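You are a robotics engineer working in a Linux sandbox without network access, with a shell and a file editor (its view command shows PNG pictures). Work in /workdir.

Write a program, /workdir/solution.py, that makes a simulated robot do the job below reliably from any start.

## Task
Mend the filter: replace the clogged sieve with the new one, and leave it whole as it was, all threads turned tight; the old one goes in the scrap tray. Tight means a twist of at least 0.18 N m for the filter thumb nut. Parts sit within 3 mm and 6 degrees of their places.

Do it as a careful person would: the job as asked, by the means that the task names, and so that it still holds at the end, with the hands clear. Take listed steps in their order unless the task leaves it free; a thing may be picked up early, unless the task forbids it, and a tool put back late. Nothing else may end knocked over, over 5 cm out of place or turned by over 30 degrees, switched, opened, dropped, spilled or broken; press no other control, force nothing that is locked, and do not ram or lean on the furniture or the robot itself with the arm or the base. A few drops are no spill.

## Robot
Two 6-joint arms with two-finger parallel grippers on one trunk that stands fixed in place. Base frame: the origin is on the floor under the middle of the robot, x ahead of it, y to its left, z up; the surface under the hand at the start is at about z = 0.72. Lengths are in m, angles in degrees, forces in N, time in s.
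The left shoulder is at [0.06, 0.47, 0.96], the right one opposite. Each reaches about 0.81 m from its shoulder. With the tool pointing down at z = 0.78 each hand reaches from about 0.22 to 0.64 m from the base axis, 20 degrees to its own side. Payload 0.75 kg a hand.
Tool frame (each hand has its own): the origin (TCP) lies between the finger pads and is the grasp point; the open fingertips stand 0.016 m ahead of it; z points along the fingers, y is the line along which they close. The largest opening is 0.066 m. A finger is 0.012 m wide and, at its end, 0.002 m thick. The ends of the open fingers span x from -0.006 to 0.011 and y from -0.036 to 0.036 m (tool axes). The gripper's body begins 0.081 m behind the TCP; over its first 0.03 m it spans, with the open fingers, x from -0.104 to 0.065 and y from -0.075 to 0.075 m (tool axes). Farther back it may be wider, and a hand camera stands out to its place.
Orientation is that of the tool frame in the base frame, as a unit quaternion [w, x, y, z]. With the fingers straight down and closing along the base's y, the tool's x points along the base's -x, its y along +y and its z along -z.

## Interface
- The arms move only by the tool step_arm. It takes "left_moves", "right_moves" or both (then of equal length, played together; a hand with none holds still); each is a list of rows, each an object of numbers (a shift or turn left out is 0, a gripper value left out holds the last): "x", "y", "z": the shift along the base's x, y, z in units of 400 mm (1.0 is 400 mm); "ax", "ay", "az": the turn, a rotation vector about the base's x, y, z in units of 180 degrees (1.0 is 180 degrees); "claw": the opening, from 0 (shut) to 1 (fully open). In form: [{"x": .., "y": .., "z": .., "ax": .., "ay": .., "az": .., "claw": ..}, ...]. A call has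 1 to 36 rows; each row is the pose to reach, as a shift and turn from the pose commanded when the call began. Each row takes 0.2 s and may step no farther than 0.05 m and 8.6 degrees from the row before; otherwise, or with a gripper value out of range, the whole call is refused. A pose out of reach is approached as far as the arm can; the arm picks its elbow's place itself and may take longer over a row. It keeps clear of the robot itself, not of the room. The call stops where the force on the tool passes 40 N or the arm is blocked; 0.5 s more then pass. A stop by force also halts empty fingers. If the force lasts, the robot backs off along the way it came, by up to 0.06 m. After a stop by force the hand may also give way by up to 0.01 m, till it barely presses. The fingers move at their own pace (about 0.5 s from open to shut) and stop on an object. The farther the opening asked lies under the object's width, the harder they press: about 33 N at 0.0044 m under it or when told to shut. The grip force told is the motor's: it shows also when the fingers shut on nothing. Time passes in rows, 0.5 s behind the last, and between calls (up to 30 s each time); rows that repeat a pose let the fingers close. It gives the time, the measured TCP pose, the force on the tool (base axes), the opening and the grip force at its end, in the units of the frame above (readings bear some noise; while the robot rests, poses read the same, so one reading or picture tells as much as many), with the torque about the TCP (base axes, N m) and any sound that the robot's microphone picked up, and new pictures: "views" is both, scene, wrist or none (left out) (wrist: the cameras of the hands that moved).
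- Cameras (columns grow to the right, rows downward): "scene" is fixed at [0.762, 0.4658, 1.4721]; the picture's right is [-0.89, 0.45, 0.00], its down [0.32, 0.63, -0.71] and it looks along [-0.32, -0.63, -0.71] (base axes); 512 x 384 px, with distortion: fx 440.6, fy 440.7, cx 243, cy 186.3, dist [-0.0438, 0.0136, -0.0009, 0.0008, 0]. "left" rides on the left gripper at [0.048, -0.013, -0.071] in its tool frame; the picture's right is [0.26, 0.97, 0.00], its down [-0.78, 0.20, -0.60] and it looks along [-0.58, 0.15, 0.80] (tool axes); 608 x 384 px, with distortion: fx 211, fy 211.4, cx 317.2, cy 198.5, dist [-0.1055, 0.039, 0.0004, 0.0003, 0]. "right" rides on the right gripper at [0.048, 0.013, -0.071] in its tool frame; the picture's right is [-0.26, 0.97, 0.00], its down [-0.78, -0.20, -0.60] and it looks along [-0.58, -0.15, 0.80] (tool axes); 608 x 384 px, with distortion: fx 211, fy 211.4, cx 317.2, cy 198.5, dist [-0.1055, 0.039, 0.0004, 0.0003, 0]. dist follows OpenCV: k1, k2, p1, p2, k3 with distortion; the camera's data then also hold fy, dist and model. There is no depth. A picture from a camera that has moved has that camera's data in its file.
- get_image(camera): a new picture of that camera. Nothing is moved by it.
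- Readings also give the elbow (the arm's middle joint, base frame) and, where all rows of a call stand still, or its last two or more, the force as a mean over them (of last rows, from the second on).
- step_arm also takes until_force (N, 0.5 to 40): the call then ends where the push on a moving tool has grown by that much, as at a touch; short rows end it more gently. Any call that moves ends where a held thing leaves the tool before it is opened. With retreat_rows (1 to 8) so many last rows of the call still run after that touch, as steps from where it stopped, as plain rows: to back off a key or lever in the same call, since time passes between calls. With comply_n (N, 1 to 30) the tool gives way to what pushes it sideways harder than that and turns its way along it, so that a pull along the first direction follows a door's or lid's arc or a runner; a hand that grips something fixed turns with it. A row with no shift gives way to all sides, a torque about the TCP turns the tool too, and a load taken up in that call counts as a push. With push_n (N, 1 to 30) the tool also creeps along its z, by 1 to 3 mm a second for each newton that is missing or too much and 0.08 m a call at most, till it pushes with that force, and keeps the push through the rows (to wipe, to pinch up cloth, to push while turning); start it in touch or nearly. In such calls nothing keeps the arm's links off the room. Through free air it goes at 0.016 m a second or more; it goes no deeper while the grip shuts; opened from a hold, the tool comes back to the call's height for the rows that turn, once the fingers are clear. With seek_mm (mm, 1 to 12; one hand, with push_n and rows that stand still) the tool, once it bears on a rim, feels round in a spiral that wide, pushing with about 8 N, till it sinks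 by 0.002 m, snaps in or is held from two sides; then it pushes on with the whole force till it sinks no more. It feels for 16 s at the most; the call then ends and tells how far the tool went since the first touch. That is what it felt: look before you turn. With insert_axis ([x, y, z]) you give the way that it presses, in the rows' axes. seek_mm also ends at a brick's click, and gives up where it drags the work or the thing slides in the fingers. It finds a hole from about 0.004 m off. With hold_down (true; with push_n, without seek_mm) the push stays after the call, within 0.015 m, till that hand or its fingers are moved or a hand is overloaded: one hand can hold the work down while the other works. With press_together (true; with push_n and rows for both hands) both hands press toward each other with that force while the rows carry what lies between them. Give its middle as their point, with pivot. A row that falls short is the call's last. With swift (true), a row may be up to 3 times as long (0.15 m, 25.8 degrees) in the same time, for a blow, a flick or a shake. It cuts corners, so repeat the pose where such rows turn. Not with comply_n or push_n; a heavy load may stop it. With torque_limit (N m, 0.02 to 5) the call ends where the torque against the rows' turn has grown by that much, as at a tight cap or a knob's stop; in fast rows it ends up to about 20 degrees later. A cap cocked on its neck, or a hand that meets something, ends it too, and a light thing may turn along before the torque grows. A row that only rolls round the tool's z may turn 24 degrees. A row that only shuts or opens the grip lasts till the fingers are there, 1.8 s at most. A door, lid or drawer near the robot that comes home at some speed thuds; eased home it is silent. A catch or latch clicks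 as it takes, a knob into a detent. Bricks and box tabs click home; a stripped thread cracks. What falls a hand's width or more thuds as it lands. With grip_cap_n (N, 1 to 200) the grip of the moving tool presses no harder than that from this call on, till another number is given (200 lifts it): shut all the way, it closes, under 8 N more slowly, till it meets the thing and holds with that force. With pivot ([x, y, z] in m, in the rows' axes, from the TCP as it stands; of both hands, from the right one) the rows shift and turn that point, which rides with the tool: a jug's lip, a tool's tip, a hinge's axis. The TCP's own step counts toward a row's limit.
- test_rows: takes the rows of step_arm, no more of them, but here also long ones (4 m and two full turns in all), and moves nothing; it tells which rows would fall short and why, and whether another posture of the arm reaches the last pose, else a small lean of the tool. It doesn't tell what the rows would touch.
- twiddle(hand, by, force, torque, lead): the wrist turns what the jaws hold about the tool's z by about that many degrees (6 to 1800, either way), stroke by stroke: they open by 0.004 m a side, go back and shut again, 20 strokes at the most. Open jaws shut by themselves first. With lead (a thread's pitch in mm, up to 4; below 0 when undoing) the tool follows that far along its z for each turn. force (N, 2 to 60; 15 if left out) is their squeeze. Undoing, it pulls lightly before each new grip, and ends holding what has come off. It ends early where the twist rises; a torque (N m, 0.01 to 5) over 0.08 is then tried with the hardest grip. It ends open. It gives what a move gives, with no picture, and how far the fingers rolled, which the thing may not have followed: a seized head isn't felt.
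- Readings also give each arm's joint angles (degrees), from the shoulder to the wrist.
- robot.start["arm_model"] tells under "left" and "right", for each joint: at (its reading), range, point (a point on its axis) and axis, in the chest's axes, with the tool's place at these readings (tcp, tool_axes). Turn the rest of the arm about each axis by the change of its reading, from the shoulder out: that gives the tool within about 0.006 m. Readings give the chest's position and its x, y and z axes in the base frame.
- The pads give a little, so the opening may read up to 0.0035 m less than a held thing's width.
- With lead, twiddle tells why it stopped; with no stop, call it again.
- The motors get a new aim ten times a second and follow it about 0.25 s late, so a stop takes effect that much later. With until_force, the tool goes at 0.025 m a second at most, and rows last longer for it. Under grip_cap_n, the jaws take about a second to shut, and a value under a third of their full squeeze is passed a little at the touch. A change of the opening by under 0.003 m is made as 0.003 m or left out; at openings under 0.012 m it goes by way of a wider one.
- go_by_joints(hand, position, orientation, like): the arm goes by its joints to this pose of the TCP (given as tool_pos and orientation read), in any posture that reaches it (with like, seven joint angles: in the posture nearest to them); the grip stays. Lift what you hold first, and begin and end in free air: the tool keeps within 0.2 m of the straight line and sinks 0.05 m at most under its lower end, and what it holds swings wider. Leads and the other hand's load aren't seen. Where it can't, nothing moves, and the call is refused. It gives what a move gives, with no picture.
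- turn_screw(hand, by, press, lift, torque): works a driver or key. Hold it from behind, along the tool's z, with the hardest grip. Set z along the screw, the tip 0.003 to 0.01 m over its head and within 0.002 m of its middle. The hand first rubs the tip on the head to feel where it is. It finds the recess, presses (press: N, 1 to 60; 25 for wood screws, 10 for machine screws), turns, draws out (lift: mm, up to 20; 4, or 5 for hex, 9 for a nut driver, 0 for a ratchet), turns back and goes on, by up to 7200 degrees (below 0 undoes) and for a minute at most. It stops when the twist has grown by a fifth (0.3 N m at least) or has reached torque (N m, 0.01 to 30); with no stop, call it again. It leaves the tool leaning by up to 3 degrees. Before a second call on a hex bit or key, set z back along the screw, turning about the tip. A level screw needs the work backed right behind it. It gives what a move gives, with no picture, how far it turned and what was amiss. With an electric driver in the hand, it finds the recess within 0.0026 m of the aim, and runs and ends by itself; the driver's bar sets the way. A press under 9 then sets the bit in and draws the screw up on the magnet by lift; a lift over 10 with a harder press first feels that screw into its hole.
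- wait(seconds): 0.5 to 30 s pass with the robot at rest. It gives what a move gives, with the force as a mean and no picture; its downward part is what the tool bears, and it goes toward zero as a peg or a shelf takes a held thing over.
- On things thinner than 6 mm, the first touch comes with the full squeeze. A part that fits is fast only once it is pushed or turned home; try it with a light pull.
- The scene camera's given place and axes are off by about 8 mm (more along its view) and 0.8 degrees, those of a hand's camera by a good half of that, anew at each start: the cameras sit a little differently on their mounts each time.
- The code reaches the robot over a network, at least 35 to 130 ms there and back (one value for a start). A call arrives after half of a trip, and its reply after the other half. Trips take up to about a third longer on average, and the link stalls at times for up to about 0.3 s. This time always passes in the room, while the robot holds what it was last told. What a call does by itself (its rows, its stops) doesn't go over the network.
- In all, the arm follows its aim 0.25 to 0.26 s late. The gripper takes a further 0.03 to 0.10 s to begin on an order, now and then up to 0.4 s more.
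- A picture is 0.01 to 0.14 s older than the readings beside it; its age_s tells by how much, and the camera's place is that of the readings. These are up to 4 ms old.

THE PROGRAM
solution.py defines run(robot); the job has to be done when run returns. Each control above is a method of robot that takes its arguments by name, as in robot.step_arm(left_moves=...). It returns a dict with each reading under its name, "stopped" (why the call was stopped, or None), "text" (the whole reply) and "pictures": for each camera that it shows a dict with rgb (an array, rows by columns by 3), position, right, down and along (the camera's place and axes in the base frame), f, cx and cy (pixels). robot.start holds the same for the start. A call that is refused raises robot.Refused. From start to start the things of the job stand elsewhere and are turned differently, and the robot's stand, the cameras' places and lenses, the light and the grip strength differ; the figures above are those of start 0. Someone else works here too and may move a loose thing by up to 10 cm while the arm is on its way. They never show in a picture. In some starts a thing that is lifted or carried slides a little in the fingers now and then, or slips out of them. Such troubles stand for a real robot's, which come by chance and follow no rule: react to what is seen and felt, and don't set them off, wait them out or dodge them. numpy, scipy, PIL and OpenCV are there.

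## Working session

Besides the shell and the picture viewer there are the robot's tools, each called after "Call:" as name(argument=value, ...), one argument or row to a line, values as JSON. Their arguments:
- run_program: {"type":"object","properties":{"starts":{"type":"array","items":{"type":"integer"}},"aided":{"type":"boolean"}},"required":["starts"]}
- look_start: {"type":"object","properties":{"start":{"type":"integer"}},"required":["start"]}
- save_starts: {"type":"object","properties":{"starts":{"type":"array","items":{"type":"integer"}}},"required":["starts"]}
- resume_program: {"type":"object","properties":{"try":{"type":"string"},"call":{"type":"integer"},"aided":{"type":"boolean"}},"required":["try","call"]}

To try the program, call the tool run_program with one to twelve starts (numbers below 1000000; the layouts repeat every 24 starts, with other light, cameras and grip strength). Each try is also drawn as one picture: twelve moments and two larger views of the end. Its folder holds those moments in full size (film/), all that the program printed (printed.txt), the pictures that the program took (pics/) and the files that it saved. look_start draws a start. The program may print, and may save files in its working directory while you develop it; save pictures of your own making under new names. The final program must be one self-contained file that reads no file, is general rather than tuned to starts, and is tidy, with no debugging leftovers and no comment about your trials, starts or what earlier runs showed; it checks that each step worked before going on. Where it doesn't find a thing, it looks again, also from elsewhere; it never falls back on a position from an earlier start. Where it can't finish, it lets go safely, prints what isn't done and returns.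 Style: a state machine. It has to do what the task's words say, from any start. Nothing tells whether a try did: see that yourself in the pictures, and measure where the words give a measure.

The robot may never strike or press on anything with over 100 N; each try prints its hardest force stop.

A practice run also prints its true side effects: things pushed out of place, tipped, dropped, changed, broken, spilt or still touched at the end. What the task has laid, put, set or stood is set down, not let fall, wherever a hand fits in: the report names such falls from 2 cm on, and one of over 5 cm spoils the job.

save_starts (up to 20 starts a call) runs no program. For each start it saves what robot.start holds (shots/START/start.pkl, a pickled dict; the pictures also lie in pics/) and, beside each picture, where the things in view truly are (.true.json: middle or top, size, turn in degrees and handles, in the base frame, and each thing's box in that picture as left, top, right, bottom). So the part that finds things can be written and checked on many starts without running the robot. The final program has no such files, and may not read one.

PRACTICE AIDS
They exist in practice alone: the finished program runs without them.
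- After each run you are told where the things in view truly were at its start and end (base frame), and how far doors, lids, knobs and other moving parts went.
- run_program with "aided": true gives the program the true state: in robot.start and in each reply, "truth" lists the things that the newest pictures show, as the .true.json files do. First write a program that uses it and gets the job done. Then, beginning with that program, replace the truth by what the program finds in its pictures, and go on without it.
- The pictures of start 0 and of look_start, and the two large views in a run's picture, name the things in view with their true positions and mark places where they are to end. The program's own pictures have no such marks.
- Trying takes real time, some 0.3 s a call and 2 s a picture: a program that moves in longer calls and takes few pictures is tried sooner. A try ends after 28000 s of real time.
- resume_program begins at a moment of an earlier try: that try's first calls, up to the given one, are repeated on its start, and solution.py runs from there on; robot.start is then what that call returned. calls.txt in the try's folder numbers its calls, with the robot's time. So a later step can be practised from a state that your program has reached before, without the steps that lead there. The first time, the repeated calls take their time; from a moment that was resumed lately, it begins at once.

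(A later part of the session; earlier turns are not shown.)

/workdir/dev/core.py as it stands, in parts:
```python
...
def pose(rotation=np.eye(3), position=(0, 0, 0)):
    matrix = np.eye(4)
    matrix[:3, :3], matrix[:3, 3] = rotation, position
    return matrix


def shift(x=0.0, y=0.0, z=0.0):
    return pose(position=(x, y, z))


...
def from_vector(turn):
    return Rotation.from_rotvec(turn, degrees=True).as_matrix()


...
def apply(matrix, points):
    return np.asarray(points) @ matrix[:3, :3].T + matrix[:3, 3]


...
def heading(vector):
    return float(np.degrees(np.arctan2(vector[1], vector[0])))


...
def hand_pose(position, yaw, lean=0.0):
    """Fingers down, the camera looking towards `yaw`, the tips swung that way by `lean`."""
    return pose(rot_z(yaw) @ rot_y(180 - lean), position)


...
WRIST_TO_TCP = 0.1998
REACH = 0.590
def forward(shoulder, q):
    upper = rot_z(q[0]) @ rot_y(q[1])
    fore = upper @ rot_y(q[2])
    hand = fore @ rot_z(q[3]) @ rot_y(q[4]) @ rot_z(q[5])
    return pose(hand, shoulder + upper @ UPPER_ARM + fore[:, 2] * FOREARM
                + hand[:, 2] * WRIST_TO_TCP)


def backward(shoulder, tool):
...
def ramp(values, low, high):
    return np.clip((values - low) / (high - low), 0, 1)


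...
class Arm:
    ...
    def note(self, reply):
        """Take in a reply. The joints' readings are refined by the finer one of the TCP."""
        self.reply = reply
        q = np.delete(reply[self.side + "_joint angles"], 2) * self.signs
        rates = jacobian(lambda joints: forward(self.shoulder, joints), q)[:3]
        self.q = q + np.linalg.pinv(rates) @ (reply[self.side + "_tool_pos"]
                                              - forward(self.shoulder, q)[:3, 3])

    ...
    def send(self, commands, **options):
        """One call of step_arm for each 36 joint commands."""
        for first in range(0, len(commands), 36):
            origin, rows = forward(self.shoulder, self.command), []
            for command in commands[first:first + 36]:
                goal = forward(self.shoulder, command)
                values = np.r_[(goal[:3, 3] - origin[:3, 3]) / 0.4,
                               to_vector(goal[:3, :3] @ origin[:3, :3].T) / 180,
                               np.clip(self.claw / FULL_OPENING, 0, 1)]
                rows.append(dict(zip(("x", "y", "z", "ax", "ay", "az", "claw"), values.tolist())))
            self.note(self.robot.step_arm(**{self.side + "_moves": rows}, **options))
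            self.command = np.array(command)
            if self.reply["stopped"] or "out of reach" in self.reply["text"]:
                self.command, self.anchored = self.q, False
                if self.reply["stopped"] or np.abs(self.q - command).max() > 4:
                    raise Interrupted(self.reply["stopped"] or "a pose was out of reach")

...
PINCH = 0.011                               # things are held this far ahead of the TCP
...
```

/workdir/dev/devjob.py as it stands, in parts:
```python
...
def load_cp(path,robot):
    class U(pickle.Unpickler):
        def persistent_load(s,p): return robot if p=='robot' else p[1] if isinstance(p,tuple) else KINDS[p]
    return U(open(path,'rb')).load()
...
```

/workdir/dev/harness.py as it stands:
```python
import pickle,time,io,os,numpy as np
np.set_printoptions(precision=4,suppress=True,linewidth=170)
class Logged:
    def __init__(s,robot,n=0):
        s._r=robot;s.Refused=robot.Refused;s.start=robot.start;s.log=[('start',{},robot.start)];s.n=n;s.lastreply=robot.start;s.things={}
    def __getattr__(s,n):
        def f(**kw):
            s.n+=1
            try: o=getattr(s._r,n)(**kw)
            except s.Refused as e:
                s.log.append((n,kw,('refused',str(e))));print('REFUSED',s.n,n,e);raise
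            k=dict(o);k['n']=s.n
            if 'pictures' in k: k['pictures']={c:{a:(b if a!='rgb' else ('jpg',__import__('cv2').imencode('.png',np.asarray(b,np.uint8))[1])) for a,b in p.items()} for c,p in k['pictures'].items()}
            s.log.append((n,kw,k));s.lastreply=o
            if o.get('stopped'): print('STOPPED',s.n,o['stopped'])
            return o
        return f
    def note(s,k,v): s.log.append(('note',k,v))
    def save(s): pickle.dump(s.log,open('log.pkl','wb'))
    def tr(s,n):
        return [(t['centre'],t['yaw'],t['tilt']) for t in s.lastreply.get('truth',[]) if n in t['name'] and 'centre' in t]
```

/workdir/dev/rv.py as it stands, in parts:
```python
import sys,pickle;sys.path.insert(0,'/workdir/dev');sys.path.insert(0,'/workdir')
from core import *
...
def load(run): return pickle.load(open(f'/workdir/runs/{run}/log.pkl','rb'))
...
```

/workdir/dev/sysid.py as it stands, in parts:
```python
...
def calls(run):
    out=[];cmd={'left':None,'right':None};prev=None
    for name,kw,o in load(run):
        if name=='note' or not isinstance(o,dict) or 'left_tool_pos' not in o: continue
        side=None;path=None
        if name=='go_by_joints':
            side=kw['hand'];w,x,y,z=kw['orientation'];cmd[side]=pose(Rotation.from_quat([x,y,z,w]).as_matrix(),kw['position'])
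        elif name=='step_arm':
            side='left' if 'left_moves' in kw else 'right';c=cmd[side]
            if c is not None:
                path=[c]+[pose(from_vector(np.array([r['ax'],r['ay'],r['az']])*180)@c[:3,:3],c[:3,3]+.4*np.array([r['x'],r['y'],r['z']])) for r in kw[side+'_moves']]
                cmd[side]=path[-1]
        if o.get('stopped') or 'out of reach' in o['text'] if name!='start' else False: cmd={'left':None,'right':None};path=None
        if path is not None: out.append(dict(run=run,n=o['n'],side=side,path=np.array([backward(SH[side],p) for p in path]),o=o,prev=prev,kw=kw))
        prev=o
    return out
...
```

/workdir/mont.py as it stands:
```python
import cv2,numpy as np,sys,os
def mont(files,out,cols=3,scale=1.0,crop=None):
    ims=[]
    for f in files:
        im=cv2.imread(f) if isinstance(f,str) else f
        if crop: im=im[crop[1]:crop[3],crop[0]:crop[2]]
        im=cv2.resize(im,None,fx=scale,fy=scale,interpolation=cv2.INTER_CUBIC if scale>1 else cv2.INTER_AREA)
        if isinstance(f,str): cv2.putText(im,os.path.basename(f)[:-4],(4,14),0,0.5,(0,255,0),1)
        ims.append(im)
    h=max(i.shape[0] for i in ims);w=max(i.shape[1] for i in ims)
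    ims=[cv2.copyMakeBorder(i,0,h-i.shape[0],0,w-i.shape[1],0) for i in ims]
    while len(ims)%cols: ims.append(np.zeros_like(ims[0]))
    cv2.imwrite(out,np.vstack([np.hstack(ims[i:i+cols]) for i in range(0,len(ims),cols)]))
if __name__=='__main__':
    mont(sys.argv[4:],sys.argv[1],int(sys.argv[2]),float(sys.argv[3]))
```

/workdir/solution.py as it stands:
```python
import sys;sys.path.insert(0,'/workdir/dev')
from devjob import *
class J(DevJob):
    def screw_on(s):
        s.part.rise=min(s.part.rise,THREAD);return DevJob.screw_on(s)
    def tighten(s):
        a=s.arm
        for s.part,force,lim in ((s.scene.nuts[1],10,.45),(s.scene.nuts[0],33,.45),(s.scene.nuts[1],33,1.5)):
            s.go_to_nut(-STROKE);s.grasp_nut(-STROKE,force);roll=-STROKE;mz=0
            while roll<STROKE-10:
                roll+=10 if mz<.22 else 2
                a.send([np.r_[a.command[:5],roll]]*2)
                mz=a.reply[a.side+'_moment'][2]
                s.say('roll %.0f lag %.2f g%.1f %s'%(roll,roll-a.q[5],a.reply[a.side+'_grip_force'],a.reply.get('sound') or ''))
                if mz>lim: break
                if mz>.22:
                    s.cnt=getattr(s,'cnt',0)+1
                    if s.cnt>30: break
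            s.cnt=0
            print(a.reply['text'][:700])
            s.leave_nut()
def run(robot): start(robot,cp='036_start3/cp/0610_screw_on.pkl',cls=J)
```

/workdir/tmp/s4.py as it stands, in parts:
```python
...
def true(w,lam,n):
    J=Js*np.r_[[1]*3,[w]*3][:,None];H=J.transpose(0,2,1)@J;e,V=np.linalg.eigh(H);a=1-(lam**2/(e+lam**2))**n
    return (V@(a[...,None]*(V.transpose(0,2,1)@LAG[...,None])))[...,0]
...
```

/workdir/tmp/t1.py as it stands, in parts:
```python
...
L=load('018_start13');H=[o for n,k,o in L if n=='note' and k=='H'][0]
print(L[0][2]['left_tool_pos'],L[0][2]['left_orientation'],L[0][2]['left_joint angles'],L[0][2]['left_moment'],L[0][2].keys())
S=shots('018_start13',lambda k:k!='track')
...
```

```bash
cd /workdir && grep -v "^==" runs/038_start3/log.txt | sed 's/q0.00 n0//; s/[][,()]/ /g' | tr -s ' ' | cut -c1-150;  cat > tmp/v.py <<'E'
import sys;sys.path.insert(0,'/workdir/dev')
from rv import *
for name,kw,o in load('038_start3'):
    if isinstance(o,dict) and name=='step_arm' and (o['n']>=645):
        tr={t['name'][-7:]:(t['centre'],t['yaw'],t['tilt']) for t in o['truth'] if 'centre' in t and any(w in t['name'] for w in('housing',))}
        print(o['n'],len(kw['left_moves']),o['left_tool_pos'],o['left_joint angles'],'o',o['left_opening'],'g',o['left_grip_force'],str(tr).replace(' ',''))
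E
python3 tmp/v.py | sed 's/[][,()]/ /g' | tr -s ' '
```

```text
 612 l track q0.54 n179 -0.3 0.3 0.0 | 0.1 -0.0 0.1 o45.1 F 0.2 0.3 1.0 Mz -0.12 0.483 0.08 0.831 164.0 0 
 615 l track q0.47 n156 -0.4 0.7 0.2 | 0.2 -0.1 0.3 o45.1 F -4.1 2.5 2.5 Mz 0.08 0.483 0.08 0.831 164.0 0 
 615 l examine thumb nut q0.89 n66 0.1 -0.1 0.2 | -0.1 0.1 0.0 o45.1 F -4.1 2.5 2.5 Mz 0.08 0.483 0.08 0.831 164.0 0 
 619 l grasped 0.8 o27.3 F 12.7 -11.2 2.6 Mz -0.02 0.483 0.08 0.831 164.0 0 
 620 l rolled 0.1 -0.2 1.6 | 0.0 0.3 -0.9 o27.3 F 5.0 -4.3 0.0 Mz 0.12 0.483 0.08 0.83 -165.0 0 
 625 l track q0.51 n153 0.7 0.2 0.5 | 0.3 -0.1 -0.1 o45.5 F 9.7 -8.7 0.2 Mz -0.07 0.483 0.08 0.83 -165.0 0 
 625 l examine thumb nut q0.89 n66 -0.0 -0.1 0.4 | -0.1 -0.0 0.0 o45.5 F 9.7 -8.7 0.2 Mz -0.07 0.483 0.08 0.83 -165.0 0 
 637 l grasped 0.7 o25.9 F -0.5 0.5 -0.5 Mz -0.03 0.483 0.08 0.83 -165.0 0 
 638 l rolled 0.2 0.1 0.7 | 0.2 0.3 -0.8 o25.5 F 5.9 -5.6 0.7 Mz 0.12 0.483 0.08 0.829 -135.0 0 
 643 l track q0.49 n154 -0.2 0.9 0.3 | 0.2 -0.1 -0.0 o44.4 F 9.7 -8.1 0.7 Mz -0.1 0.483 0.08 0.829 -135.0 0 
 643 l examine thumb nut q0.90 n66 0.0 -0.0 0.3 | -0.1 0.0 0.0 o44.4 F 9.7 -8.1 0.7 Mz -0.1 0.483 0.08 0.829 -135.0 0 
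 648 l grasped 0.4 o26.9 F 12.3 -11.7 0.4 Mz -0.06 0.483 0.08 0.829 -135.0 0 
 649 l rolled -1.6 0.4 1.0 | 0.1 0.0 -0.8 o25.5 F -7.5 6.1 -0.5 Mz 0.12 0.481 0.08 0.828 -94.0 0 
 654 l track q0.50 n159 -0.0 0.8 0.5 | 0.2 -0.1 -0.7 o45.5 F -3.0 2.4 -2.0 Mz -0.09 0.481 0.08 0.828 -94.0 0 
 654 l examine thumb nut q0.87 n66 0.0 0.0 0.3 | -0.2 0.0 0.0 o45.5 F -3.0 2.4 -2.0 Mz -0.09 0.481 0.08 0.828 -94.0 0 
 666 l grasped 0.5 o27.3 F 13.6 -12.2 0.5 Mz -0.08 0.481 0.08 0.828 -94.0 0 
 667 l rolled -7.9 2.7 3.3 | 0.4 -0.7 -0.2 o25.9 F 6.0 -6.4 6.0 Mz 0.14 0.477 0.079 0.828 -49.0 2 
 672 l track q0.37 n158 -1.6 5.6 0.6 | 0.0 -0.0 -1.6 o44.8 F 5.6 -5.8 -0.8 Mz -0.06 0.473 0.08 0.826 -50.0 0 
 672 l track q0.40 n161 -1.9 2.9 0.3 | 0.0 0.0 -4.4 o44.8 F 5.6 -5.8 -0.8 Mz -0.06 0.473 0.08 0.826 -50.0 0 
 672 l track q0.41 n162 -2.3 2.1 0.2 | 0.1 0.2 -5.3 o44.8 F 5.6 -5.8 -0.8 Mz -0.06 0.473 0.08 0.826 -50.0 0 
 672 l track q0.19 n160 -0.8 0.8 0.1 | 0.0 -0.0 -0.2 o44.8 F 5.6 -5.8 -0.8 Mz -0.06 0.473 0.08 0.826 -50.0 0 
Setback: the housing doesn't show as it should
645 1 0.4832 0.08 0.8455 42.2 54.4 0.0 43.5 1.2 82.2 165.0 o 0.0444 g 0.1 {'housing': 0.505 0.136 0.78 -101.0 0 }
646 3 0.4827 0.0805 0.8441 42.2 54.4 0.0 43.8 1.2 82.0 165.0 o 0.0297 g 0.0 {'housing': 0.505 0.136 0.78 -101.0 0 }
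647 3 0.4826 0.0807 0.8441 42.2 54.2 0.0 44.2 1.2 81.7 165.0 o 0.0269 g 8.9 {'housing': 0.505 0.136 0.78 -101.0 0 }
648 3 0.4826 0.0807 0.8441 42.2 54.1 0.0 44.2 1.2 81.7 165.0 o 0.0269 g 8.6 {'housing': 0.505 0.136 0.78 -101.0 0 }
649 15 0.4814 0.0803 0.8431 42.3 54.0 0.0 44.6 1.3 81.4 -164.1 o 0.0255 g 9.8 {'housing': 0.504 0.136 0.78 -102.0 0 }
650 3 0.4808 0.0808 0.8435 42.3 54.0 0.0 44.6 1.2 81.7 -164.4 o 0.0455 g 0.0 {'housing': 0.504 0.136 0.78 -102.0 0 }
651 1 0.4805 0.0813 0.8485 42.3 53.8 0.0 44.1 1.2 82.6 -164.4 o 0.0455 g 0.1 {'housing': 0.504 0.136 0.78 -102.0 0 }
652 3 0.4804 0.0813 0.85 42.3 53.8 0.0 43.8 1.2 83.0 -164.4 o 0.0455 g 0.0 {'housing': 0.504 0.136 0.78 -102.0 0 }
653 15 0.4796 0.0821 0.8478 42.3 53.8 0.0 44.3 1.2 82.8 164.7 o 0.0455 g 0.1 {'housing': 0.504 0.136 0.78 -102.0 0 }
655 1 0.4824 0.0792 0.8461 42.4 53.8 0.0 44.5 1.2 81.4 165.1 o 0.0455 g 0.0 {'housing': 0.504 0.136 0.78 -102.0 0 }
656 1 0.4814 0.0801 0.8426 42.4 53.8 0.0 45.1 1.2 80.9 165.1 o 0.0455 g 0.1 {'housing': 0.504 0.136 0.78 -102.0 0 }
657 1 0.4812 0.0807 0.8458 42.4 53.6 0.0 45.0 1.2 81.3 165.1 o 0.0455 g 0.0 {'housing': 0.504 0.136 0.78 -102.0 0 }
658 1 0.4813 0.0803 0.8415 42.4 53.7 0.0 45.6 1.2 80.5 165.1 o 0.0455 g 0.0 {'housing': 0.504 0.136 0.78 -102.0 0 }
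659 1 0.4798 0.0812 0.8399 42.4 53.9 0.0 45.5 1.3 81.0 165.1 o 0.0455 g 0.0 {'housing': 0.504 0.136 0.78 -102.0 0 }
660 1 0.4803 0.0817 0.84 42.4 53.9 0.0 45.5 1.1 81.0 165.1 o 0.0455 g 0.1 {'housing': 0.504 0.136 0.78 -102.0 0 }
661 1 0.4805 0.0813 0.8428 42.4 53.9 0.0 45.0 1.1 81.4 165.1 o 0.0455 g 0.0 {'housing': 0.504 0.136 0.78 -102.0 0 }
662 1 0.4821 0.0794 0.8484 42.4 53.2 0.0 45.2 1.3 80.9 165.1 o 0.0455 g 0.1 {'housing': 0.504 0.136 0.78 -102.0 0 }
663 1 0.4814 0.0802 0.8441 42.4 53.2 0.0 46.0 1.2 80.2 165.1 o 0.0455 g 0.1 {'housing': 0.504 0.136 0.78 -102.0 0 }
664 3 0.4801 0.0815 0.8396 42.4 53.2 0.0 46.8 1.2 79.7 165.1 o 0.0304 g 0.1 {'housing': 0.504 0.136 0.78 -102.0 0 }
665 3 0.4803 0.0816 0.8396 42.4 53.2 0.0 46.9 1.1 79.6 165.1 o 0.0273 g 8.2 {'housing': 0.504 0.136 0.78 -102.0 0 }
666 3 0.4804 0.0816 0.8396 42.4 53.2 0.0 46.9 1.1 79.6 165.1 o 0.0273 g 8.3 {'housing': 0.504 0.136 0.78 -102.0 0 }
667 15 0.4734 0.0813 0.8397 42.8 53.0 0.0 47.2 1.2 80.6 -164.2 o 0.0259 g 9.9 {'housing': 0.501 0.135 0.781 -105.0 2 }
668 3 0.4739 0.0809 0.839 42.8 53.0 0.0 47.5 1.1 80.2 -164.2 o 0.0448 g 0.0 {'housing': 0.5 0.135 0.78 -105.0 0 }
669 1 0.4738 0.0812 0.8437 42.8 52.9 0.0 46.7 1.1 81.3 -164.2 o 0.0448 g 0.1 {'housing': 0.5 0.135 0.78 -105.0 0 }
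670 3 0.4742 0.0809 0.8445 42.8 52.9 0.0 46.6 1.1 81.2 -164.2 o 0.0448 g 0.1 {'housing': 0.5 0.135 0.78 -105.0 0 }
671 15 0.4735 0.0812 0.8426 42.8 52.8 0.0 47.0 1.1 81.0 164.5 o 0.0448 g 0.1 {'housing': 0.5 0.135 0.78 -105.0 0 }
```

```bash
cd /workdir && cat > dev/cmds.py <<'E'
import sys;sys.path.insert(0,'/workdir/dev')
from rv import *
import devjob
def chain(run,cp,side):
    d,_=devjob.load_cp('/workdir/runs/'+cp,None);a=[a for a in d['arms'] if a.side==side][0]
    print('droop',a.droop,'friction',a.friction)
    P=forward(a.shoulder,a.command);out=[]
    for name,kw,o in load(run):
        if name=='go_by_joints' and kw['hand']==side:
            w,x,y,z=kw['orientation'];P=pose(Rotation.from_quat([x,y,z,w]).as_matrix(),kw['position'])
        if name=='step_arm' and side+'_moves' in kw:
            r=kw[side+'_moves'][-1];P=pose(from_vector(np.array([r['ax'],r['ay'],r['az']])*180)@P[:3,:3],P[:3,3]+.4*np.array([r['x'],r['y'],r['z']]))
            a.note(o);out.append((o['n'],len(kw[side+'_moves']),backward(a.shoulder,P),a.q,o))
    return out
if __name__=='__main__':
    last=None
    for n,k,c,q,o in chain(*sys.argv[1:4]):
        if last is not None and int(sys.argv[4])<=n<=int(sys.argv[5]): print(n,k,'cmd-q',(c-q)[:5],'dq',(q-last)[:5],'o',o[sys.argv[3]+'_opening'])
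        last=q
E
python3 dev/cmds.py 038_start3 036_start3/cp/0610_screw_on.pkl left 610 672 | sed 's/[][]/ /g' | tr -s ' '
cat > tmp/l.py <<'E'
import sys;sys.path.insert(0,'/workdir/dev')
from rv import *
import json,glob
for s in range(24):
    T=json.load(open(glob.glob(f'/workdir/shots/{s}/pics/*scene*.true.json')[0]));T=T if isinstance(T,list) else T['things']
    out=[]
    for t in T:
        if 'nut' in t['name']:
            p=np.array(t.get('centre') or t.get('middle'));p[2]=.728+.088+.012
            sh=min(([.06,.47,.96],[.06,-.47,.96]),key=lambda a:np.linalg.norm(p[:2]-a[:2]));sh=np.array(sh)
            for lean in range(40):
                tool=hand_pose(p,heading(p-sh),lean)@shift(z=-PINCH)
                if np.linalg.norm(apply(tool,(0,0,-WRIST_TO_TCP))-sh)<REACH-.002: break
            out.append('%s %.3f lean %d'%('L' if sh[1]>0 else 'R',np.linalg.norm(p[:2]-sh[:2]),lean))
    print(s,out)
E
python3 tmp/l.py
```

```text
droop -0.0455 -1.7109 0.2227 0.0396 -0.4194 0.0951 friction 0.231 0.6957 0.4998 0.1415 0.08 0.2795 
613 2 cmd-q -0.007 -0.735 0.128 -0.239 -0.0508 dq -0.0344 1.4963 1.2163 -0.0118 -1.2795 o 0.0451
614 3 cmd-q 0.259 -0.7334 -0.3627 -0.1606 0.0512 dq -0.0334 0.7147 2.2192 -0.1113 -2.488 o 0.0451
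616 1 cmd-q -0.0592 -1.8392 -0.043 -0.0053 -0.341 dq 0.0266 0.0264 0.1383 0.2088 -0.582 o 0.0451
617 1 cmd-q -0.0386 -1.7943 -0.4361 -0.0661 0.022 dq 0.006 -0.0186 0.0221 -0.2978 -0.2654 o 0.0451
618 3 cmd-q -0.0393 -1.7967 -0.1498 -0.1093 0.0237 dq 0.0067 -0.0158 0.2222 0.1024 -0.2671 o 0.028
619 3 cmd-q -0.0385 -1.7801 -0.0091 -0.0087 -0.1413 dq 0.006 -0.032 0.0815 0.0018 -0.1021 o 0.0273
620 15 cmd-q -0.0025 -2.1495 0.5346 -0.0959 -0.6109 dq -0.036 0.3694 -0.5438 0.0872 0.4696 o 0.0273
621 3 cmd-q -0.0365 -1.8043 0.0536 -0.0083 -0.4694 dq 0.0039 -0.0098 0.0188 0.0014 0.226 o 0.0455
622 1 cmd-q -0.0514 -2.8987 0.4056 -0.1134 -0.732 dq 0.0188 -0.01 -1.196 0.1065 1.3104 o 0.0455
623 3 cmd-q -0.024 -1.8378 0.2294 -0.0044 -0.2745 dq -0.0086 -0.0058 -0.085 -0.0025 -0.0374 o 0.0455
624 15 cmd-q -0.0272 -1.8264 0.1302 -0.0055 0.0198 dq 0.0033 -0.0114 0.0992 0.0011 -0.2943 o 0.0455
626 1 cmd-q -0.0124 -0.553 -0.2601 -0.2058 0.2603 dq -0.0202 0.0599 0.4044 -0.0071 -0.5722 o 0.0455
627 1 cmd-q -0.0206 -1.2526 -0.0911 -0.0129 0.1073 dq -0.012 0.595 0.2355 -0.0039 -0.1582 o 0.0455
628 1 cmd-q -0.0512 -2.8803 0.146 -0.0234 -0.5866 dq 0.0186 -0.3567 -0.0016 0.0065 0.5736 o 0.0455
629 1 cmd-q -0.0293 -2.905 0.3123 -0.0893 -0.8758 dq -0.0032 -0.0126 -0.1679 -0.1016 0.0324 o 0.0455
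630 1 cmd-q -0.0107 -1.829 -0.1 -0.021 0.0486 dq -0.0219 -0.0482 0.2444 0.1926 -0.9239 o 0.0455
631 1 cmd-q -0.0238 -2.5852 -0.0219 0.002 -0.1798 dq -0.0088 -0.3436 0.1662 -0.2031 0.3311 o 0.0455
632 1 cmd-q -0.0388 -0.8584 0.1436 0.0318 0.029 dq 0.0062 0.0292 0.0007 0.2023 -0.5156 o 0.0455
633 1 cmd-q -0.0369 -1.1534 0.026 -0.063 -0.1649 dq 0.0043 0.3171 0.1184 -0.0984 0.4105 o 0.0455
634 1 cmd-q -0.0358 -3.0187 0.3984 0.0871 -0.5827 dq 0.0032 -0.0077 -0.254 -0.0986 0.1547 o 0.0455
635 1 cmd-q -0.025 -2.8615 0.1878 0.1854 -0.2913 dq -0.0076 -0.097 -0.0434 -0.0033 0.0074 o 0.0455
636 3 cmd-q -0.0297 -1.8864 0.0123 0.003 0.0271 dq -0.0029 -0.0183 0.1321 -0.0004 -0.311 o 0.0259
637 3 cmd-q -0.0326 -1.8945 0.1444 0.0026 -0.2895 dq 0. -0.01 0. -0. 0.0057 o 0.0259
638 15 cmd-q -0.0534 -1.9626 0.0465 -0.1044 -0.2052 dq 0.0208 0.0681 0.0979 0.107 -0.0844 o 0.0255
639 3 cmd-q -0.0059 -1.894 0.2603 -0.0881 -0.6725 dq -0.0267 -0.0105 -0.1159 0.0907 0.3886 o 0.0444
640 1 cmd-q -0.0472 -3.0639 0.2209 -0.0026 -0.555 dq 0.0146 0.0047 -0.8754 0.0052 1.125 o 0.0444
641 3 cmd-q -0.0256 -1.788 0.1553 0.0051 0.0748 dq -0.007 -0.1469 0.0333 -0.0026 -0.4045 o 0.0444
642 15 cmd-q -0.0088 -1.7403 -0.0909 0.0108 0.1963 dq -0.0168 -0.0477 0.2462 -0.0057 -0.1214 o 0.0444
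644 1 cmd-q -0.0469 -0.5827 -0.1682 -0.258 0.1533 dq 0.0144 0.0947 0.3568 0.0047 -0.7447 o 0.0444
645 1 cmd-q -0.0181 -0.8649 0.1806 -0.2322 -0.1478 dq -0.0145 0.1954 0.0079 -0.105 0.2114 o 0.0444
646 3 cmd-q -0.0355 -1.8585 -0.1289 -0.0305 -0.0909 dq 0.0029 -0.0244 0.3174 0.001 -0.1671 o 0.0297
647 3 cmd-q -0.0395 -1.6779 -0.2071 -0.0319 0.0444 dq 0.0069 -0.2044 0.3957 0.0023 -0.3024 o 0.0269
648 3 cmd-q -0.0324 -1.8681 0.1641 -0.03 -0.2356 dq -0.0002 -0.0127 0.0245 0.0004 -0.0225 o 0.0269
649 15 cmd-q 0.0461 -1.7517 -0.2558 0.0626 0.0338 dq -0.0785 -0.1164 0.4199 -0.0925 -0.2693 o 0.0255
650 3 cmd-q 0.0009 -1.8564 0.2218 -0.1176 -0.535 dq -0.0335 -0.0231 -0.0332 0.0881 0.277 o 0.0455
651 1 cmd-q -0.0484 -2.8897 -0.0357 -0.0348 -0.3531 dq 0.0159 -0.2359 -0.5077 0.0052 0.912 o 0.0455
652 3 cmd-q -0.0269 -1.8911 0.4993 -0.0275 -0.6651 dq -0.0057 0.0101 -0.308 -0.002 0.3856 o 0.0455
653 15 cmd-q -0.0315 -1.8702 0.0332 -0.0288 -0.44 dq 0.0046 -0.0209 0.4662 0.0013 -0.2251 o 0.0455
655 1 cmd-q 0.0023 -0.5842 -0.0098 -0.0522 0.0221 dq -0.0349 0.0639 0.2011 0.0227 -1.4347 o 0.0455
656 1 cmd-q -0.0312 -0.6201 -0.4741 -0.0295 0.4786 dq -0.0014 0.0052 0.6654 -0. -0.4321 o 0.0455
657 1 cmd-q -0.0606 -2.7561 0.2916 -0.0389 -0.5992 dq 0.0281 -0.2679 -0.1003 0.0094 0.4375 o 0.0455
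658 1 cmd-q -0.0114 -0.7379 -0.3662 -0.1953 0.2442 dq -0.0212 0.1418 0.5575 -0.0074 -0.8689 o 0.0455
659 1 cmd-q -0.0329 -2.0162 -0.4624 0.0655 0.0188 dq 0.0004 0.2133 -0.1015 -0.0998 0.491 o 0.0455
660 1 cmd-q -0.0342 -1.7951 -0.9712 0.0126 0.4015 dq 0.0016 -0.0093 -0.0041 0.2005 0.0008 o 0.0455
661 1 cmd-q -0.0186 -1.7603 -0.6406 -0.249 0.0106 dq -0.014 -0.044 -0.4564 -0.0047 0.4713 o 0.0455
662 1 cmd-q -0.0645 -2.3321 -0.1496 0.1346 -0.0288 dq 0.0319 -0.6496 0.1783 -0.1891 -0.5515 o 0.0455
663 1 cmd-q -0.0118 -0.3435 -0.779 0.0405 0.6629 dq -0.0208 0.0109 0.8078 0.0929 -0.6977 o 0.0455
664 3 cmd-q -0.0395 -1.7185 -0.7817 -0.0613 0.471 dq 0.0069 0.0308 0.8105 0.0026 -0.5057 o 0.0304
665 3 cmd-q -0.0205 -1.6445 -0.0507 -0.1543 0.0642 dq -0.012 -0.0416 0.0795 0.0956 -0.099 o 0.0273
666 3 cmd-q -0.0386 -1.6906 0.038 -0.0608 -0.0224 dq 0.006 0.0048 -0.0092 0.002 -0.0123 o 0.0273
667 15 cmd-q 0.4175 -1.4946 -0.3276 0.0581 -1.0891 dq -0.4561 -0.196 0.3656 -0.1189 1.0666 o 0.0259
668 3 cmd-q -0.0055 -1.6338 -0.2014 -0.1487 0.4109 dq -0.0271 -0.0506 0.2301 0.09 -0.4457 o 0.0448
669 1 cmd-q -0.0473 -2.9279 -0.0246 -0.064 -0.3215 dq 0.0147 -0.067 -0.7799 0.0053 1.1032 o 0.0448
670 3 cmd-q -0.0372 -1.6628 0.1349 -0.0604 -0.0471 dq 0.0046 -0.0481 -0.0636 0.0017 -0.0351 o 0.0448
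671 15 cmd-q -0.0139 -1.6559 -0.2477 -0.0525 0.2226 dq -0.0234 -0.0069 0.3825 -0.0079 -0.2696 o 0.0448
0 ['R 0.610 lean 8', 'R 0.495 lean 0']
1 ['L 0.598 lean 5', 'R 0.533 lean 0']
2 ['L 0.573 lean 0', 'R 0.522 lean 0']
3 ['L 0.522 lean 0', 'L 0.578 lean 0']
4 ['R 0.569 lean 0', 'R 0.451 lean 0']
5 ['R 0.587 lean 2', 'R 0.467 lean 0']
6 ['R 0.598 lean 5', 'R 0.482 lean 0']
7 ['L 0.574 lean 0', 'L 0.621 lean 11']
8 ['L 0.583 lean 1', 'R 0.501 lean 0']
9 ['L 0.627 lean 12', 'R 0.512 lean 0']
10 ['R 0.570 lean 0', 'R 0.477 lean 0']
11 ['L 0.518 lean 0', 'L 0.590 lean 3']
12 ['L 0.511 lean 0', 'L 0.585 lean 1']
13 ['R 0.534 lean 0', 'R 0.414 lean 0']
14 ['R 0.625 lean 12', 'R 0.507 lean 0']
15 ['L 0.491 lean 0', 'L 0.557 lean 0']
16 ['L 0.486 lean 0', 'L 0.571 lean 0']
17 ['R 0.627 lean 12', 'R 0.506 lean 0']
18 ['R 0.626 lean 12', 'R 0.507 lean 0']
19 ['R 0.621 lean 11', 'R 0.539 lean 0']
20 ['R 0.580 lean 0', 'R 0.465 lean 0']
21 ['L 0.528 lean 0', 'L 0.610 lean 8']
22 ['R 0.568 lean 0', 'R 0.448 lean 0']
23 ['L 0.600 lean 5', 'R 0.534 lean 0']
```

```bash
cd /workdir && cat dev/sysid.py; cat runs/030_start7/solution.py runs/029_start7/solution.py | head -90; which gcc cc g++ clang; python3 -c "import numba" 
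```

```text
import sys,glob;sys.path.insert(0,'/workdir/dev')
from rv import *
SH={'left':np.array([.06,.47,.96]),'right':np.array([.06,-.47,.96])}
def P(o,side):
    w,x,y,z=o[side+'_orientation'];return pose(Rotation.from_quat([x,y,z,w]).as_matrix(),o[side+'_tool_pos'])
def calls(run):
    out=[];cmd={'left':None,'right':None};prev=None
    for name,kw,o in load(run):
        if name=='note' or not isinstance(o,dict) or 'left_tool_pos' not in o: continue
        side=None;path=None
        if name=='go_by_joints':
            side=kw['hand'];w,x,y,z=kw['orientation'];cmd[side]=pose(Rotation.from_quat([x,y,z,w]).as_matrix(),kw['position'])
        elif name=='step_arm':
            side='left' if 'left_moves' in kw else 'right';c=cmd[side]
            if c is not None:
                path=[c]+[pose(from_vector(np.array([r['ax'],r['ay'],r['az']])*180)@c[:3,:3],c[:3,3]+.4*np.array([r['x'],r['y'],r['z']])) for r in kw[side+'_moves']]
                cmd[side]=path[-1]
        if o.get('stopped') or 'out of reach' in o['text'] if name!='start' else False: cmd={'left':None,'right':None};path=None
        if path is not None: out.append(dict(run=run,n=o['n'],side=side,path=np.array([backward(SH[side],p) for p in path]),o=o,prev=prev,kw=kw))
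        prev=o
    return out
if __name__=='__main__':
    C=sum((calls(r) for r in ['021_start13']+['024_start%d'%s for s in(0,1,3,5,7,9,14,16)]),[])
    for c in C:
        for k in('o','prev'): c[k]={a:b for a,b in c[k].items() if a not in('pictures','truth','text','arm_model')}
    pickle.dump(C,open('/workdir/tmp/calls.pkl','wb'));print(len(C))
    for side in('left','right'):
        Q=np.array([backward(SH[side],P(c['o'],side)) for c in C if c['side']==side]);J=np.array([c['o'][side+'_joint angles'] for c in C if c['side']==side])[:,[0,1,3,4,5,6]]
        for j in range(6):
            k=np.polyfit(J[:,j],Q[:,j],1);print(side,j,k.round(4),'rms',np.std(Q[:,j]-np.polyval(k,J[:,j])).round(3))
def fused(o,side):
    q=np.array(o[side+'_joint angles'])[[0,1,3,4,5,6]]*([-1,1,1,-1,1,-1] if side=='left' else 1)
    f=lambda q:forward(SH[side],q)
    return q+np.linalg.pinv(jacobian(f,q)[:3])@(np.array(o[side+'_tool_pos'])-f(q)[:3,3])
def table():
    C=pickle.load(open('/workdir/tmp/calls.pkl','rb'))
    for c in C:
        c['q']=fused(c['o'],c['side']);c['q0']=fused(c['prev'],c['side']);c['lag']=c['path'][-1]-c['q'];c['lag'][5]=wrap(c['lag'][5])
        c['stretch']=np.linalg.norm(apply(forward(np.zeros(3),c['q']),(0,0,-WRIST_TO_TCP)))
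        c['free']=c['o'][c['side']+'_grip_force']<2
    return C
import sys;sys.path.insert(0,'/workdir/dev')
from devjob import *
from sysid import fused
class J(DevJob):
    def test(s):
        a=s.arm;Q=lambda:fused(a.reply,a.side)
        a.move(a.near(shift(z=.12)@a.tool));out={}
        q=np.array([-20,25,85,0,68,0],float);a.drive(a.line(a.q,q,.025))
        c0=a.lead(q);a.send(a.smooth([c0]*3))
        for j in (5,4,2,0):
            out[j]=[]
            for k in list(range(30))+list(range(30,-1,-1)):
                c=c0.copy();c[j]+=k*.1;a.send([c]);out[j].append(np.r_[c,Q()])
        pickle.dump(out,open('ramp.pkl','wb'))
def run(robot): start(robot,cls=J,cp='024_start7/cp/0426_fit.pkl',state='test')
import sys;sys.path.insert(0,'/workdir/dev')
from devjob import *
from sysid import fused
class J(DevJob):
    def test(s):
        a=s.arm;Q=lambda:fused(a.reply,a.side)
        a.move(a.near(shift(z=.12)@a.tool))
        for q in ([-20,50,46,0,82,0],[-20,25,85,0,68,0]):
            q=np.array(q,float);a.drive(a.line(a.q,q,.025));print('  stretch',a.stretch(a.tool))
            c0=a.lead(q);a.send(a.smooth([c0]*3));q0=Q()
            for j,amp in((1,1.),(2,.6),(4,.4)):
                for k in (1,2,3,3,2,1,0,-1,-2,-3,-3,-2,-1,0):
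                    c=c0.copy();c[j]+=k*amp;a.send([c]*2)
                    print('  j%d %+.1f'%(j,k*amp),(Q()-q0)[[1,2,4]].round(2),a.reply[a.side+'_contact_force'])
def run(robot): start(robot,cls=J,cp='024_start7/cp/0426_fit.pkl',state='test')which: no gcc in (/usr/local/sbin:/usr/local/bin:/usr/sbin:/usr/bin:/sbin:/bin)
which: no cc in (/usr/local/sbin:/usr/local/bin:/usr/sbin:/usr/bin:/sbin:/bin)
which: no g++ in (/usr/local/sbin:/usr/local/bin:/usr/sbin:/usr/bin:/sbin:/bin)
which: no clang in (/usr/local/sbin:/usr/local/bin:/usr/sbin:/usr/bin:/sbin:/bin)
Traceback (most recent call last):
  File "<string>", line 1, in <module>
    import numba
ModuleNotFoundError: No module named 'numba'
```

```bash
cd /workdir && cat runs/031_start7/solution.py; echo; cat runs/032_start7/solution.py; echo; cat runs/029_start7/printed.txt runs/029_start7/log.txt 2>/dev/null | grep -E "j[0-9]|stretch" | sed 's/[][,]/ /g' | tr -s ' ' | head -44; python3 - <<'E'
import pickle,numpy as np
np.set_printoptions(precision=2,suppress=True,linewidth=200)
o=pickle.load(open('/workdir/runs/030_start7/ramp.pkl','rb'))
for j in (5,4):
    a=np.array(o[j]);print(j,'dq_j',(a[:,6+j]-a[0,6+j]));print('  wrist',a[:,10]-a[0,10]);print('  elbow',a[:,8]-a[0,8])
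E
```

```text
import sys;sys.path.insert(0,'/workdir/dev')
from devjob import *
from sysid import fused
class J(DevJob):
    def test(s):
        a=s.arm;Q=lambda:fused(a.reply,a.side)
        a.move(a.near(shift(z=.12)@a.tool));out={}
        q=np.array([-20,25,85,0,68,0],float);a.drive(a.line(a.q,q,.025))
        c0=a.lead(q);a.send(a.smooth([c0]*3))
        def go(c):
            goal=forward(a.shoulder,c);x,y,z,w=Rotation.from_matrix(goal[:3,:3]).as_quat().tolist()
            like=np.insert(c*([-1,1,1,-1,1,-1] if a.side=='left' else 1),2,0)
            a.reply=s.robot.go_by_joints(hand=a.side,position=goal[:3,3].tolist(),orientation=[w,x,y,z],like=like.tolist())
        for j in (5,4,2,0):
            out[j]=[]
            for k in list(range(20))+list(range(20,-1,-1)):
                c=c0.copy();c[j]+=k*.1;go(c);out[j].append(np.r_[c,Q(),a.reply['time_s']])
        pickle.dump(out,open('ramp.pkl','wb'))
def run(robot): start(robot,cls=J,cp='024_start7/cp/0426_fit.pkl',state='test')

import sys;sys.path.insert(0,'/workdir/dev')
from devjob import *
from sysid import fused
class J(DevJob):
    def test(s):
        a=s.arm;Q=lambda:fused(a.reply,a.side)
        a.move(a.near(shift(z=.12)@a.tool));out={}
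        q=np.array([-20,25,85,0,68,0],float);a.drive(a.line(a.q,q,.025))
        c0=a.lead(q);a.send(a.smooth([c0]*3));e=np.eye(6)[5]
        for amp in (3,1):
          for j in (4,2):
            out[amp,j]=[]
            for k in list(range(20))+list(range(20,-1,-1)):
                c=c0.copy();c[j]+=k*.1;a.send([c+amp*e,c-amp*e,c+amp*e,c-amp*e,c]);out[amp,j].append(np.r_[c,Q(),a.reply['time_s']])
        pickle.dump(out,open('ramp.pkl','wb'))
def run(robot): start(robot,cls=J,cp='024_start7/cp/0426_fit.pkl',state='test')

 stretch 0.5774949462547359
 j1 +1.0 0.49 -0.09 -0.68 1.2 0.0 3.6 
 j1 +2.0 1.32 0.33 -0.98 -3.0 1.3 2.4 
 j1 +3.0 2.62 0.34 -0.48 -6.3 1.4 1.1 
 j1 +3.0 2.64 0.32 -0.6 1.1 -0.2 2.0 
 j1 +2.0 2.6 0.35 -0.44 3.9 -1.3 -2.0 
 j1 +1.0 2.41 0.38 -0.22 -0.2 0.4 -5.3 
 j1 +0.0 0.92 0.34 -0.87 21.1 -7.2 -1.5 
 j1 -1.0 0.32 0.34 -0.37 6.2 -3.2 -4.0 
 j1 -2.0 -0.41 -0.07 -0.06 -2.4 0.8 -4.7 
 j1 -3.0 -1.38 -0.28 -0.09 1.9 -1.8 -4.2 
 j1 -3.0 -1.38 -0.36 -0.06 11.3 -4.1 -3.0 
 j1 -2.0 -1.35 0.24 -0.78 8.0 -3.0 0.1 
 j1 -1.0 -1.34 0.4 -0.57 -6.4 2.5 0.1 
 j1 +0.0 -0.75 0.41 -1.01 4.3 -1.4 3.7 
 j2 +0.6 -0.45 0.52 -0.41 -7.4 3.2 1.5 
 j2 +1.2 -0.4 0.88 -0.51 4.9 -1.1 2.4 
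 j2 +1.8 -0.29 1.63 -0.47 -1.7 1.2 1.5 
 j2 +1.8 -0.28 1.65 -0.46 -2.2 0.9 1.7 
 j2 +1.2 -0.31 1.71 -0.48 -9.4 3.8 -1.1 
 j2 +0.6 -0.34 0.92 -0.31 -19.0 6.8 -1.8 
 j2 +0.0 -0.3 0.67 -0.43 -10.6 4.1 -0.6 
 j2 -0.6 -0.31 -0.32 -0.3 -8.1 1.7 0.1 
 j2 -1.2 -0.36 -0.42 -0.53 -15.8 5.7 -1.8 
 j2 -1.8 -0.18 -1.76 0.03 -17.3 6.0 -1.2 
 j2 -1.8 -0.09 -1.95 -0.15 1.0 -0.1 1.4 
 j2 -1.2 -0. -1.35 -0.64 9.4 -2.9 3.2 
 j2 -0.6 0.03 -1.08 -0.5 6.5 -2.9 2.2 
 j2 +0.0 0.11 -0.24 -0.54 10.5 -3.5 2.5 
 j4 +0.4 0.09 -0.14 -0.13 5.2 -1.1 1.2 
 j4 +0.8 0.09 -0.16 0.34 3.1 -1.3 0.4 
 j4 +1.2 0.07 -0.11 0.81 -9.2 2.6 -0.7 
 j4 +1.2 0.1 -0.17 0.84 -8.6 3.6 -2.1 
 j4 +0.8 0.16 -0.13 0.15 11.1 -4.0 1.9 
 j4 +0.4 0.05 0.03 0.36 -15.2 5.9 -2.3 
 j4 +0.0 0.05 -0.09 0.04 -15.3 6.2 -2.6 
 j4 -0.4 0.07 -0.16 -0.34 -17.2 6.6 -2.0 
 j4 -0.8 0.11 -0.25 -0.75 -8.2 3.4 -0.5 
 j4 -1.2 0.11 -0.29 -1.39 -1.6 1.5 0.2 
 j4 -1.2 0.11 -0.29 -1.39 -3.1 1.4 -0.5 
 j4 -0.8 0.14 -0.16 -1.08 0.0 0.3 0.4 
 j4 -0.4 0.22 0.33 -1.38 13.6 -5.3 0.1 
 j4 +0.0 0.11 0.24 -0.16 -13.7 5.2 -2.4 
 stretch 0.4862129161833794
5 dq_j [0.  0.  0.  0.  0.1 0.1 0.1 0.1 0.1 0.1 0.5 0.5 0.5 0.5 0.5 0.6 1.2 1.2 1.2 1.2 1.2 1.2 2.2 2.2 2.2 2.2 2.2 2.2 2.2 2.2 2.3 2.3 2.3 2.3 2.3 2.3 2.3 2.3 2.3 2.3 2.3 2.2 2.2 2.2 2.2 2.2 1.5 1.5 1.5
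 1.3 1.  0.9 0.9 0.9 0.9 0.7 0.7 0.7 0.7 0.7 0.7]
  wrist [ 0.    0.   -0.01 -0.02 -0.08 -0.08 -0.08 -0.08 -0.18 -0.17  0.24  0.23  0.22  0.21  0.2   0.26  0.24  0.22  0.23  0.21  0.1   0.1   0.08  0.07  0.07  0.07  0.31  0.42  0.41  0.39  0.4   0.39  0.38
  0.42  0.4   0.39  0.11  0.11  0.11  0.13  0.14  0.14  0.14  0.14  0.14  0.14  0.46  0.13  0.13  0.39  0.02  0.   -0.04 -0.04 -0.04  0.29  0.34  0.33  0.31  0.31  0.31]
  elbow [ 0.   -0.01 -0.02 -0.03 -0.07 -0.07 -0.07 -0.07 -0.07 -0.07 -0.07 -0.08 -0.09 -0.11 -0.12 -0.14 -0.17 -0.18 -0.18 -0.19 -0.22 -0.22 -0.23 -0.24 -0.24 -0.24 -0.21 -0.28 -0.3  -0.31 -0.31 -0.32 -0.34
 -0.37 -0.39 -0.4  -0.39 -0.39 -0.39 -0.37 -0.37 -0.37 -0.37 -0.37 -0.37 -0.37 -0.35 -0.37 -0.37 -0.33 -0.38 -0.39 -0.36 -0.36 -0.36 -0.33 -0.36 -0.37 -0.39 -0.39 -0.39]
4 dq_j [ 0.   -0.1  -0.1   0.22  0.24  0.28  0.24  0.24  0.52  0.52  0.52  0.52  0.73  0.73  0.73  1.    1.01  1.29  1.29  1.28  1.58  1.58  1.56  1.7   1.7   1.91  1.92  2.25  2.35  2.41  2.81  2.8   2.58
  2.59  2.66  2.49  2.42  2.22  2.21  2.32  2.31  1.56  1.47  1.48  1.67  1.67  1.39  1.39  1.42  1.1   1.1   1.1   0.8   0.79  0.69  0.69  0.17  0.19  0.2   0.23  0.12]
  wrist [ 0.   -0.1  -0.1   0.22  0.24  0.28  0.24  0.24  0.52  0.52  0.52  0.52  0.73  0.73  0.73  1.    1.01  1.29  1.29  1.28  1.58  1.58  1.56  1.7   1.7   1.91  1.92  2.25  2.35  2.41  2.81  2.8   2.58
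  2.59  2.66  2.49  2.42  2.22  2.21  2.32  2.31  1.56  1.47  1.48  1.67  1.67  1.39  1.39  1.42  1.1   1.1   1.1   0.8   0.79  0.69  0.69  0.17  0.19  0.2   0.23  0.12]
  elbow [ 0.    0.    0.    0.03  0.04 -0.01  0.04  0.04  0.03  0.03  0.03  0.03  0.04  0.04  0.04  0.01  0.02  0.01  0.    0.   -0.01 -0.01 -0.03  0.02  0.02  0.03  0.04  0.06  0.06  0.02  0.02  0.   -0.01
 -0.01 -0.04 -0.08 -0.05 -0.05 -0.06 -0.05 -0.07 -0.13 -0.11 -0.1  -0.11 -0.12 -0.11 -0.1  -0.14 -0.18 -0.18 -0.18 -0.18 -0.19 -0.19 -0.19 -0.2  -0.18 -0.16 -0.15 -0.16]
```

```bash
cd /workdir && python3 - <<'E'
import pickle,numpy as np
np.set_printoptions(precision=2,suppress=True,linewidth=400)
for r in('030','031','032'):
    o=pickle.load(open(f'/workdir/runs/{r}_start7/ramp.pkl','rb'))
    for k,a in o.items():
        j=k if isinstance(k,int) else k[1];a=np.array(a)
        if j in(2,4,0): print(r,k,'cmd-q',' '.join('%.0f'%v for v in 100*(a[:,j]-a[:,6+j])))
        if j==2: print('    wrist',' '.join('%.0f'%v for v in 100*(a[:,4]-a[:,10])))
E
```

```text
030 4 cmd-q -28 -9 2 -20 -12 -6 8 18 -0 10 20 30 18 28 39 22 30 12 23 34 14 23 36 32 42 31 40 17 17 21 -9 -18 -7 -17 -34 -27 -31 -21 -29 -50 -59 6 5 -6 -36 -45 -27 -37 -50 -28 -38 -48 -28 -37 -37 -47 -5 -18 -29 -41 -40
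030 2 cmd-q -2 8 19 11 -8 -4 2 5 5 10 6 2 5 -2 -17 -18 -9 -7 -9 -9 -5 -40 -28 -25 -16 -9 -9 -11 1 -7 -6 -19 -30 -43 -50 -60 -70 -56 -67 -71 -78 -74 -77 -85 -95 -68 -71 -77 -83 -71 -80 -68 -59 -28 -31 -41 -49 -58 -66 -68 -79
    wrist -41 -41 -18 -1 20 22 23 26 15 13 17 24 26 30 43 44 35 33 31 31 35 52 23 35 35 31 32 20 22 34 35 31 31 4 20 20 -2 -18 20 8 -1 -9 12 13 6 -17 -30 4 0 -29 -8 -7 -30 -48 -10 -10 -18 -18 -16 3 1
030 0 cmd-q -4 6 16 24 32 42 28 38 49 40 45 40 50 44 43 27 23 25 29 27 26 30 43 38 35 33 36 26 35 33 36 23 14 4 -6 -15 -24 -33 -42 -39 -38 -40 -45 -44 -41 -34 -27 -35 -43 -39 -46 -40 -22 -29 -36 -42 -34 -43 -35 -33 -41
031 4 cmd-q 0 4 20 -9 -7 5 14 31 5 15 23 1 2 12 22 2 4 14 24 -1 8 -2 -13 1 -9 -19 -6 -16 -25 -10 -20 -30 -29 -34 -44 13 12 2 -18 -26 -36
031 2 cmd-q -46 -31 -21 -9 -4 -32 -28 -18 -28 -18 -8 -30 -18 -10 -26 -20 -26 -26 -19 -20 -29 -45 -57 -63 -72 -78 -78 -86 -93 -93 -94 -100 -110 -78 -79 -77 -87 -96 -95 -96 -96
    wrist -36 -40 -40 -8 -4 27 11 12 12 -7 3 21 4 13 26 22 23 23 12 20 22 14 -8 -14 -14 -18 -29 10 3 -5 -15 -0 -1 -22 -31 12 1 2 -15 -25 -16
031 0 cmd-q -3 8 17 25 33 40 27 38 41 37 42 46 38 46 34 38 45 38 47 37 34 27 16 5 -5 -14 -24 -33 -37 -31 -22 -30 -27 -28 -36 -37 -24 -29 -28 -31 -42
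032 (3, 4) cmd-q 14 23 -38 -26 -16 -29 11 -8 14 -26 3 3 -11 -18 -18 1 -0 -11 1 -31 -20 20 1 21 22 -6 -28 36 -20 2 -18 -9 -28 -27 3 -28 -9 -10 10 -25 -20
032 (3, 2) cmd-q -15 -5 2 -6 -26 -15 -3 7 5 -8 -20 -12 -4 -6 -12 -17 -21 -26 -21 -10 -6 -18 -30 -40 -47 -57 -54 -58 -54 -56 -64 -69 -36 -44 -56 -60 -69 -63 -66 -69 -59
    wrist 3 -16 2 -17 3 13 -5 -14 -6 3 20 -13 -24 2 -32 -8 -10 43 18 -1 -8 -8 -11 -11 21 45 -25 13 -3 -4 35 12 -16 16 13 29 40 -23 -7 11 -19
032 (1, 4) cmd-q -25 5 -17 -6 13 -42 33 -29 -9 -27 -7 -7 -8 -14 4 3 10 -3 -2 -4 -30 -0 -19 -47 -6 6 -15 -23 -28 -18 -40 0 25 -11 -10 -16 -30 -39 33 -7 -6
032 (1, 2) cmd-q -15 -11 -5 -6 0 5 12 17 4 5 5 6 6 11 -30 -28 -17 -5 8 15 4 -12 -26 -35 -45 -55 -61 -73 -73 -76 -53 -61 -50 -56 -48 -54 -58 -71 -65 -44 -48
    wrist -6 29 14 13 1 -4 -7 -4 -7 -6 -7 -6 -6 -9 41 -29 -18 -5 -12 -14 -6 9 23 3 12 32 38 30 -0 45 -13 -10 -28 45 -27 16 24 -21 -6 -7 -8
```

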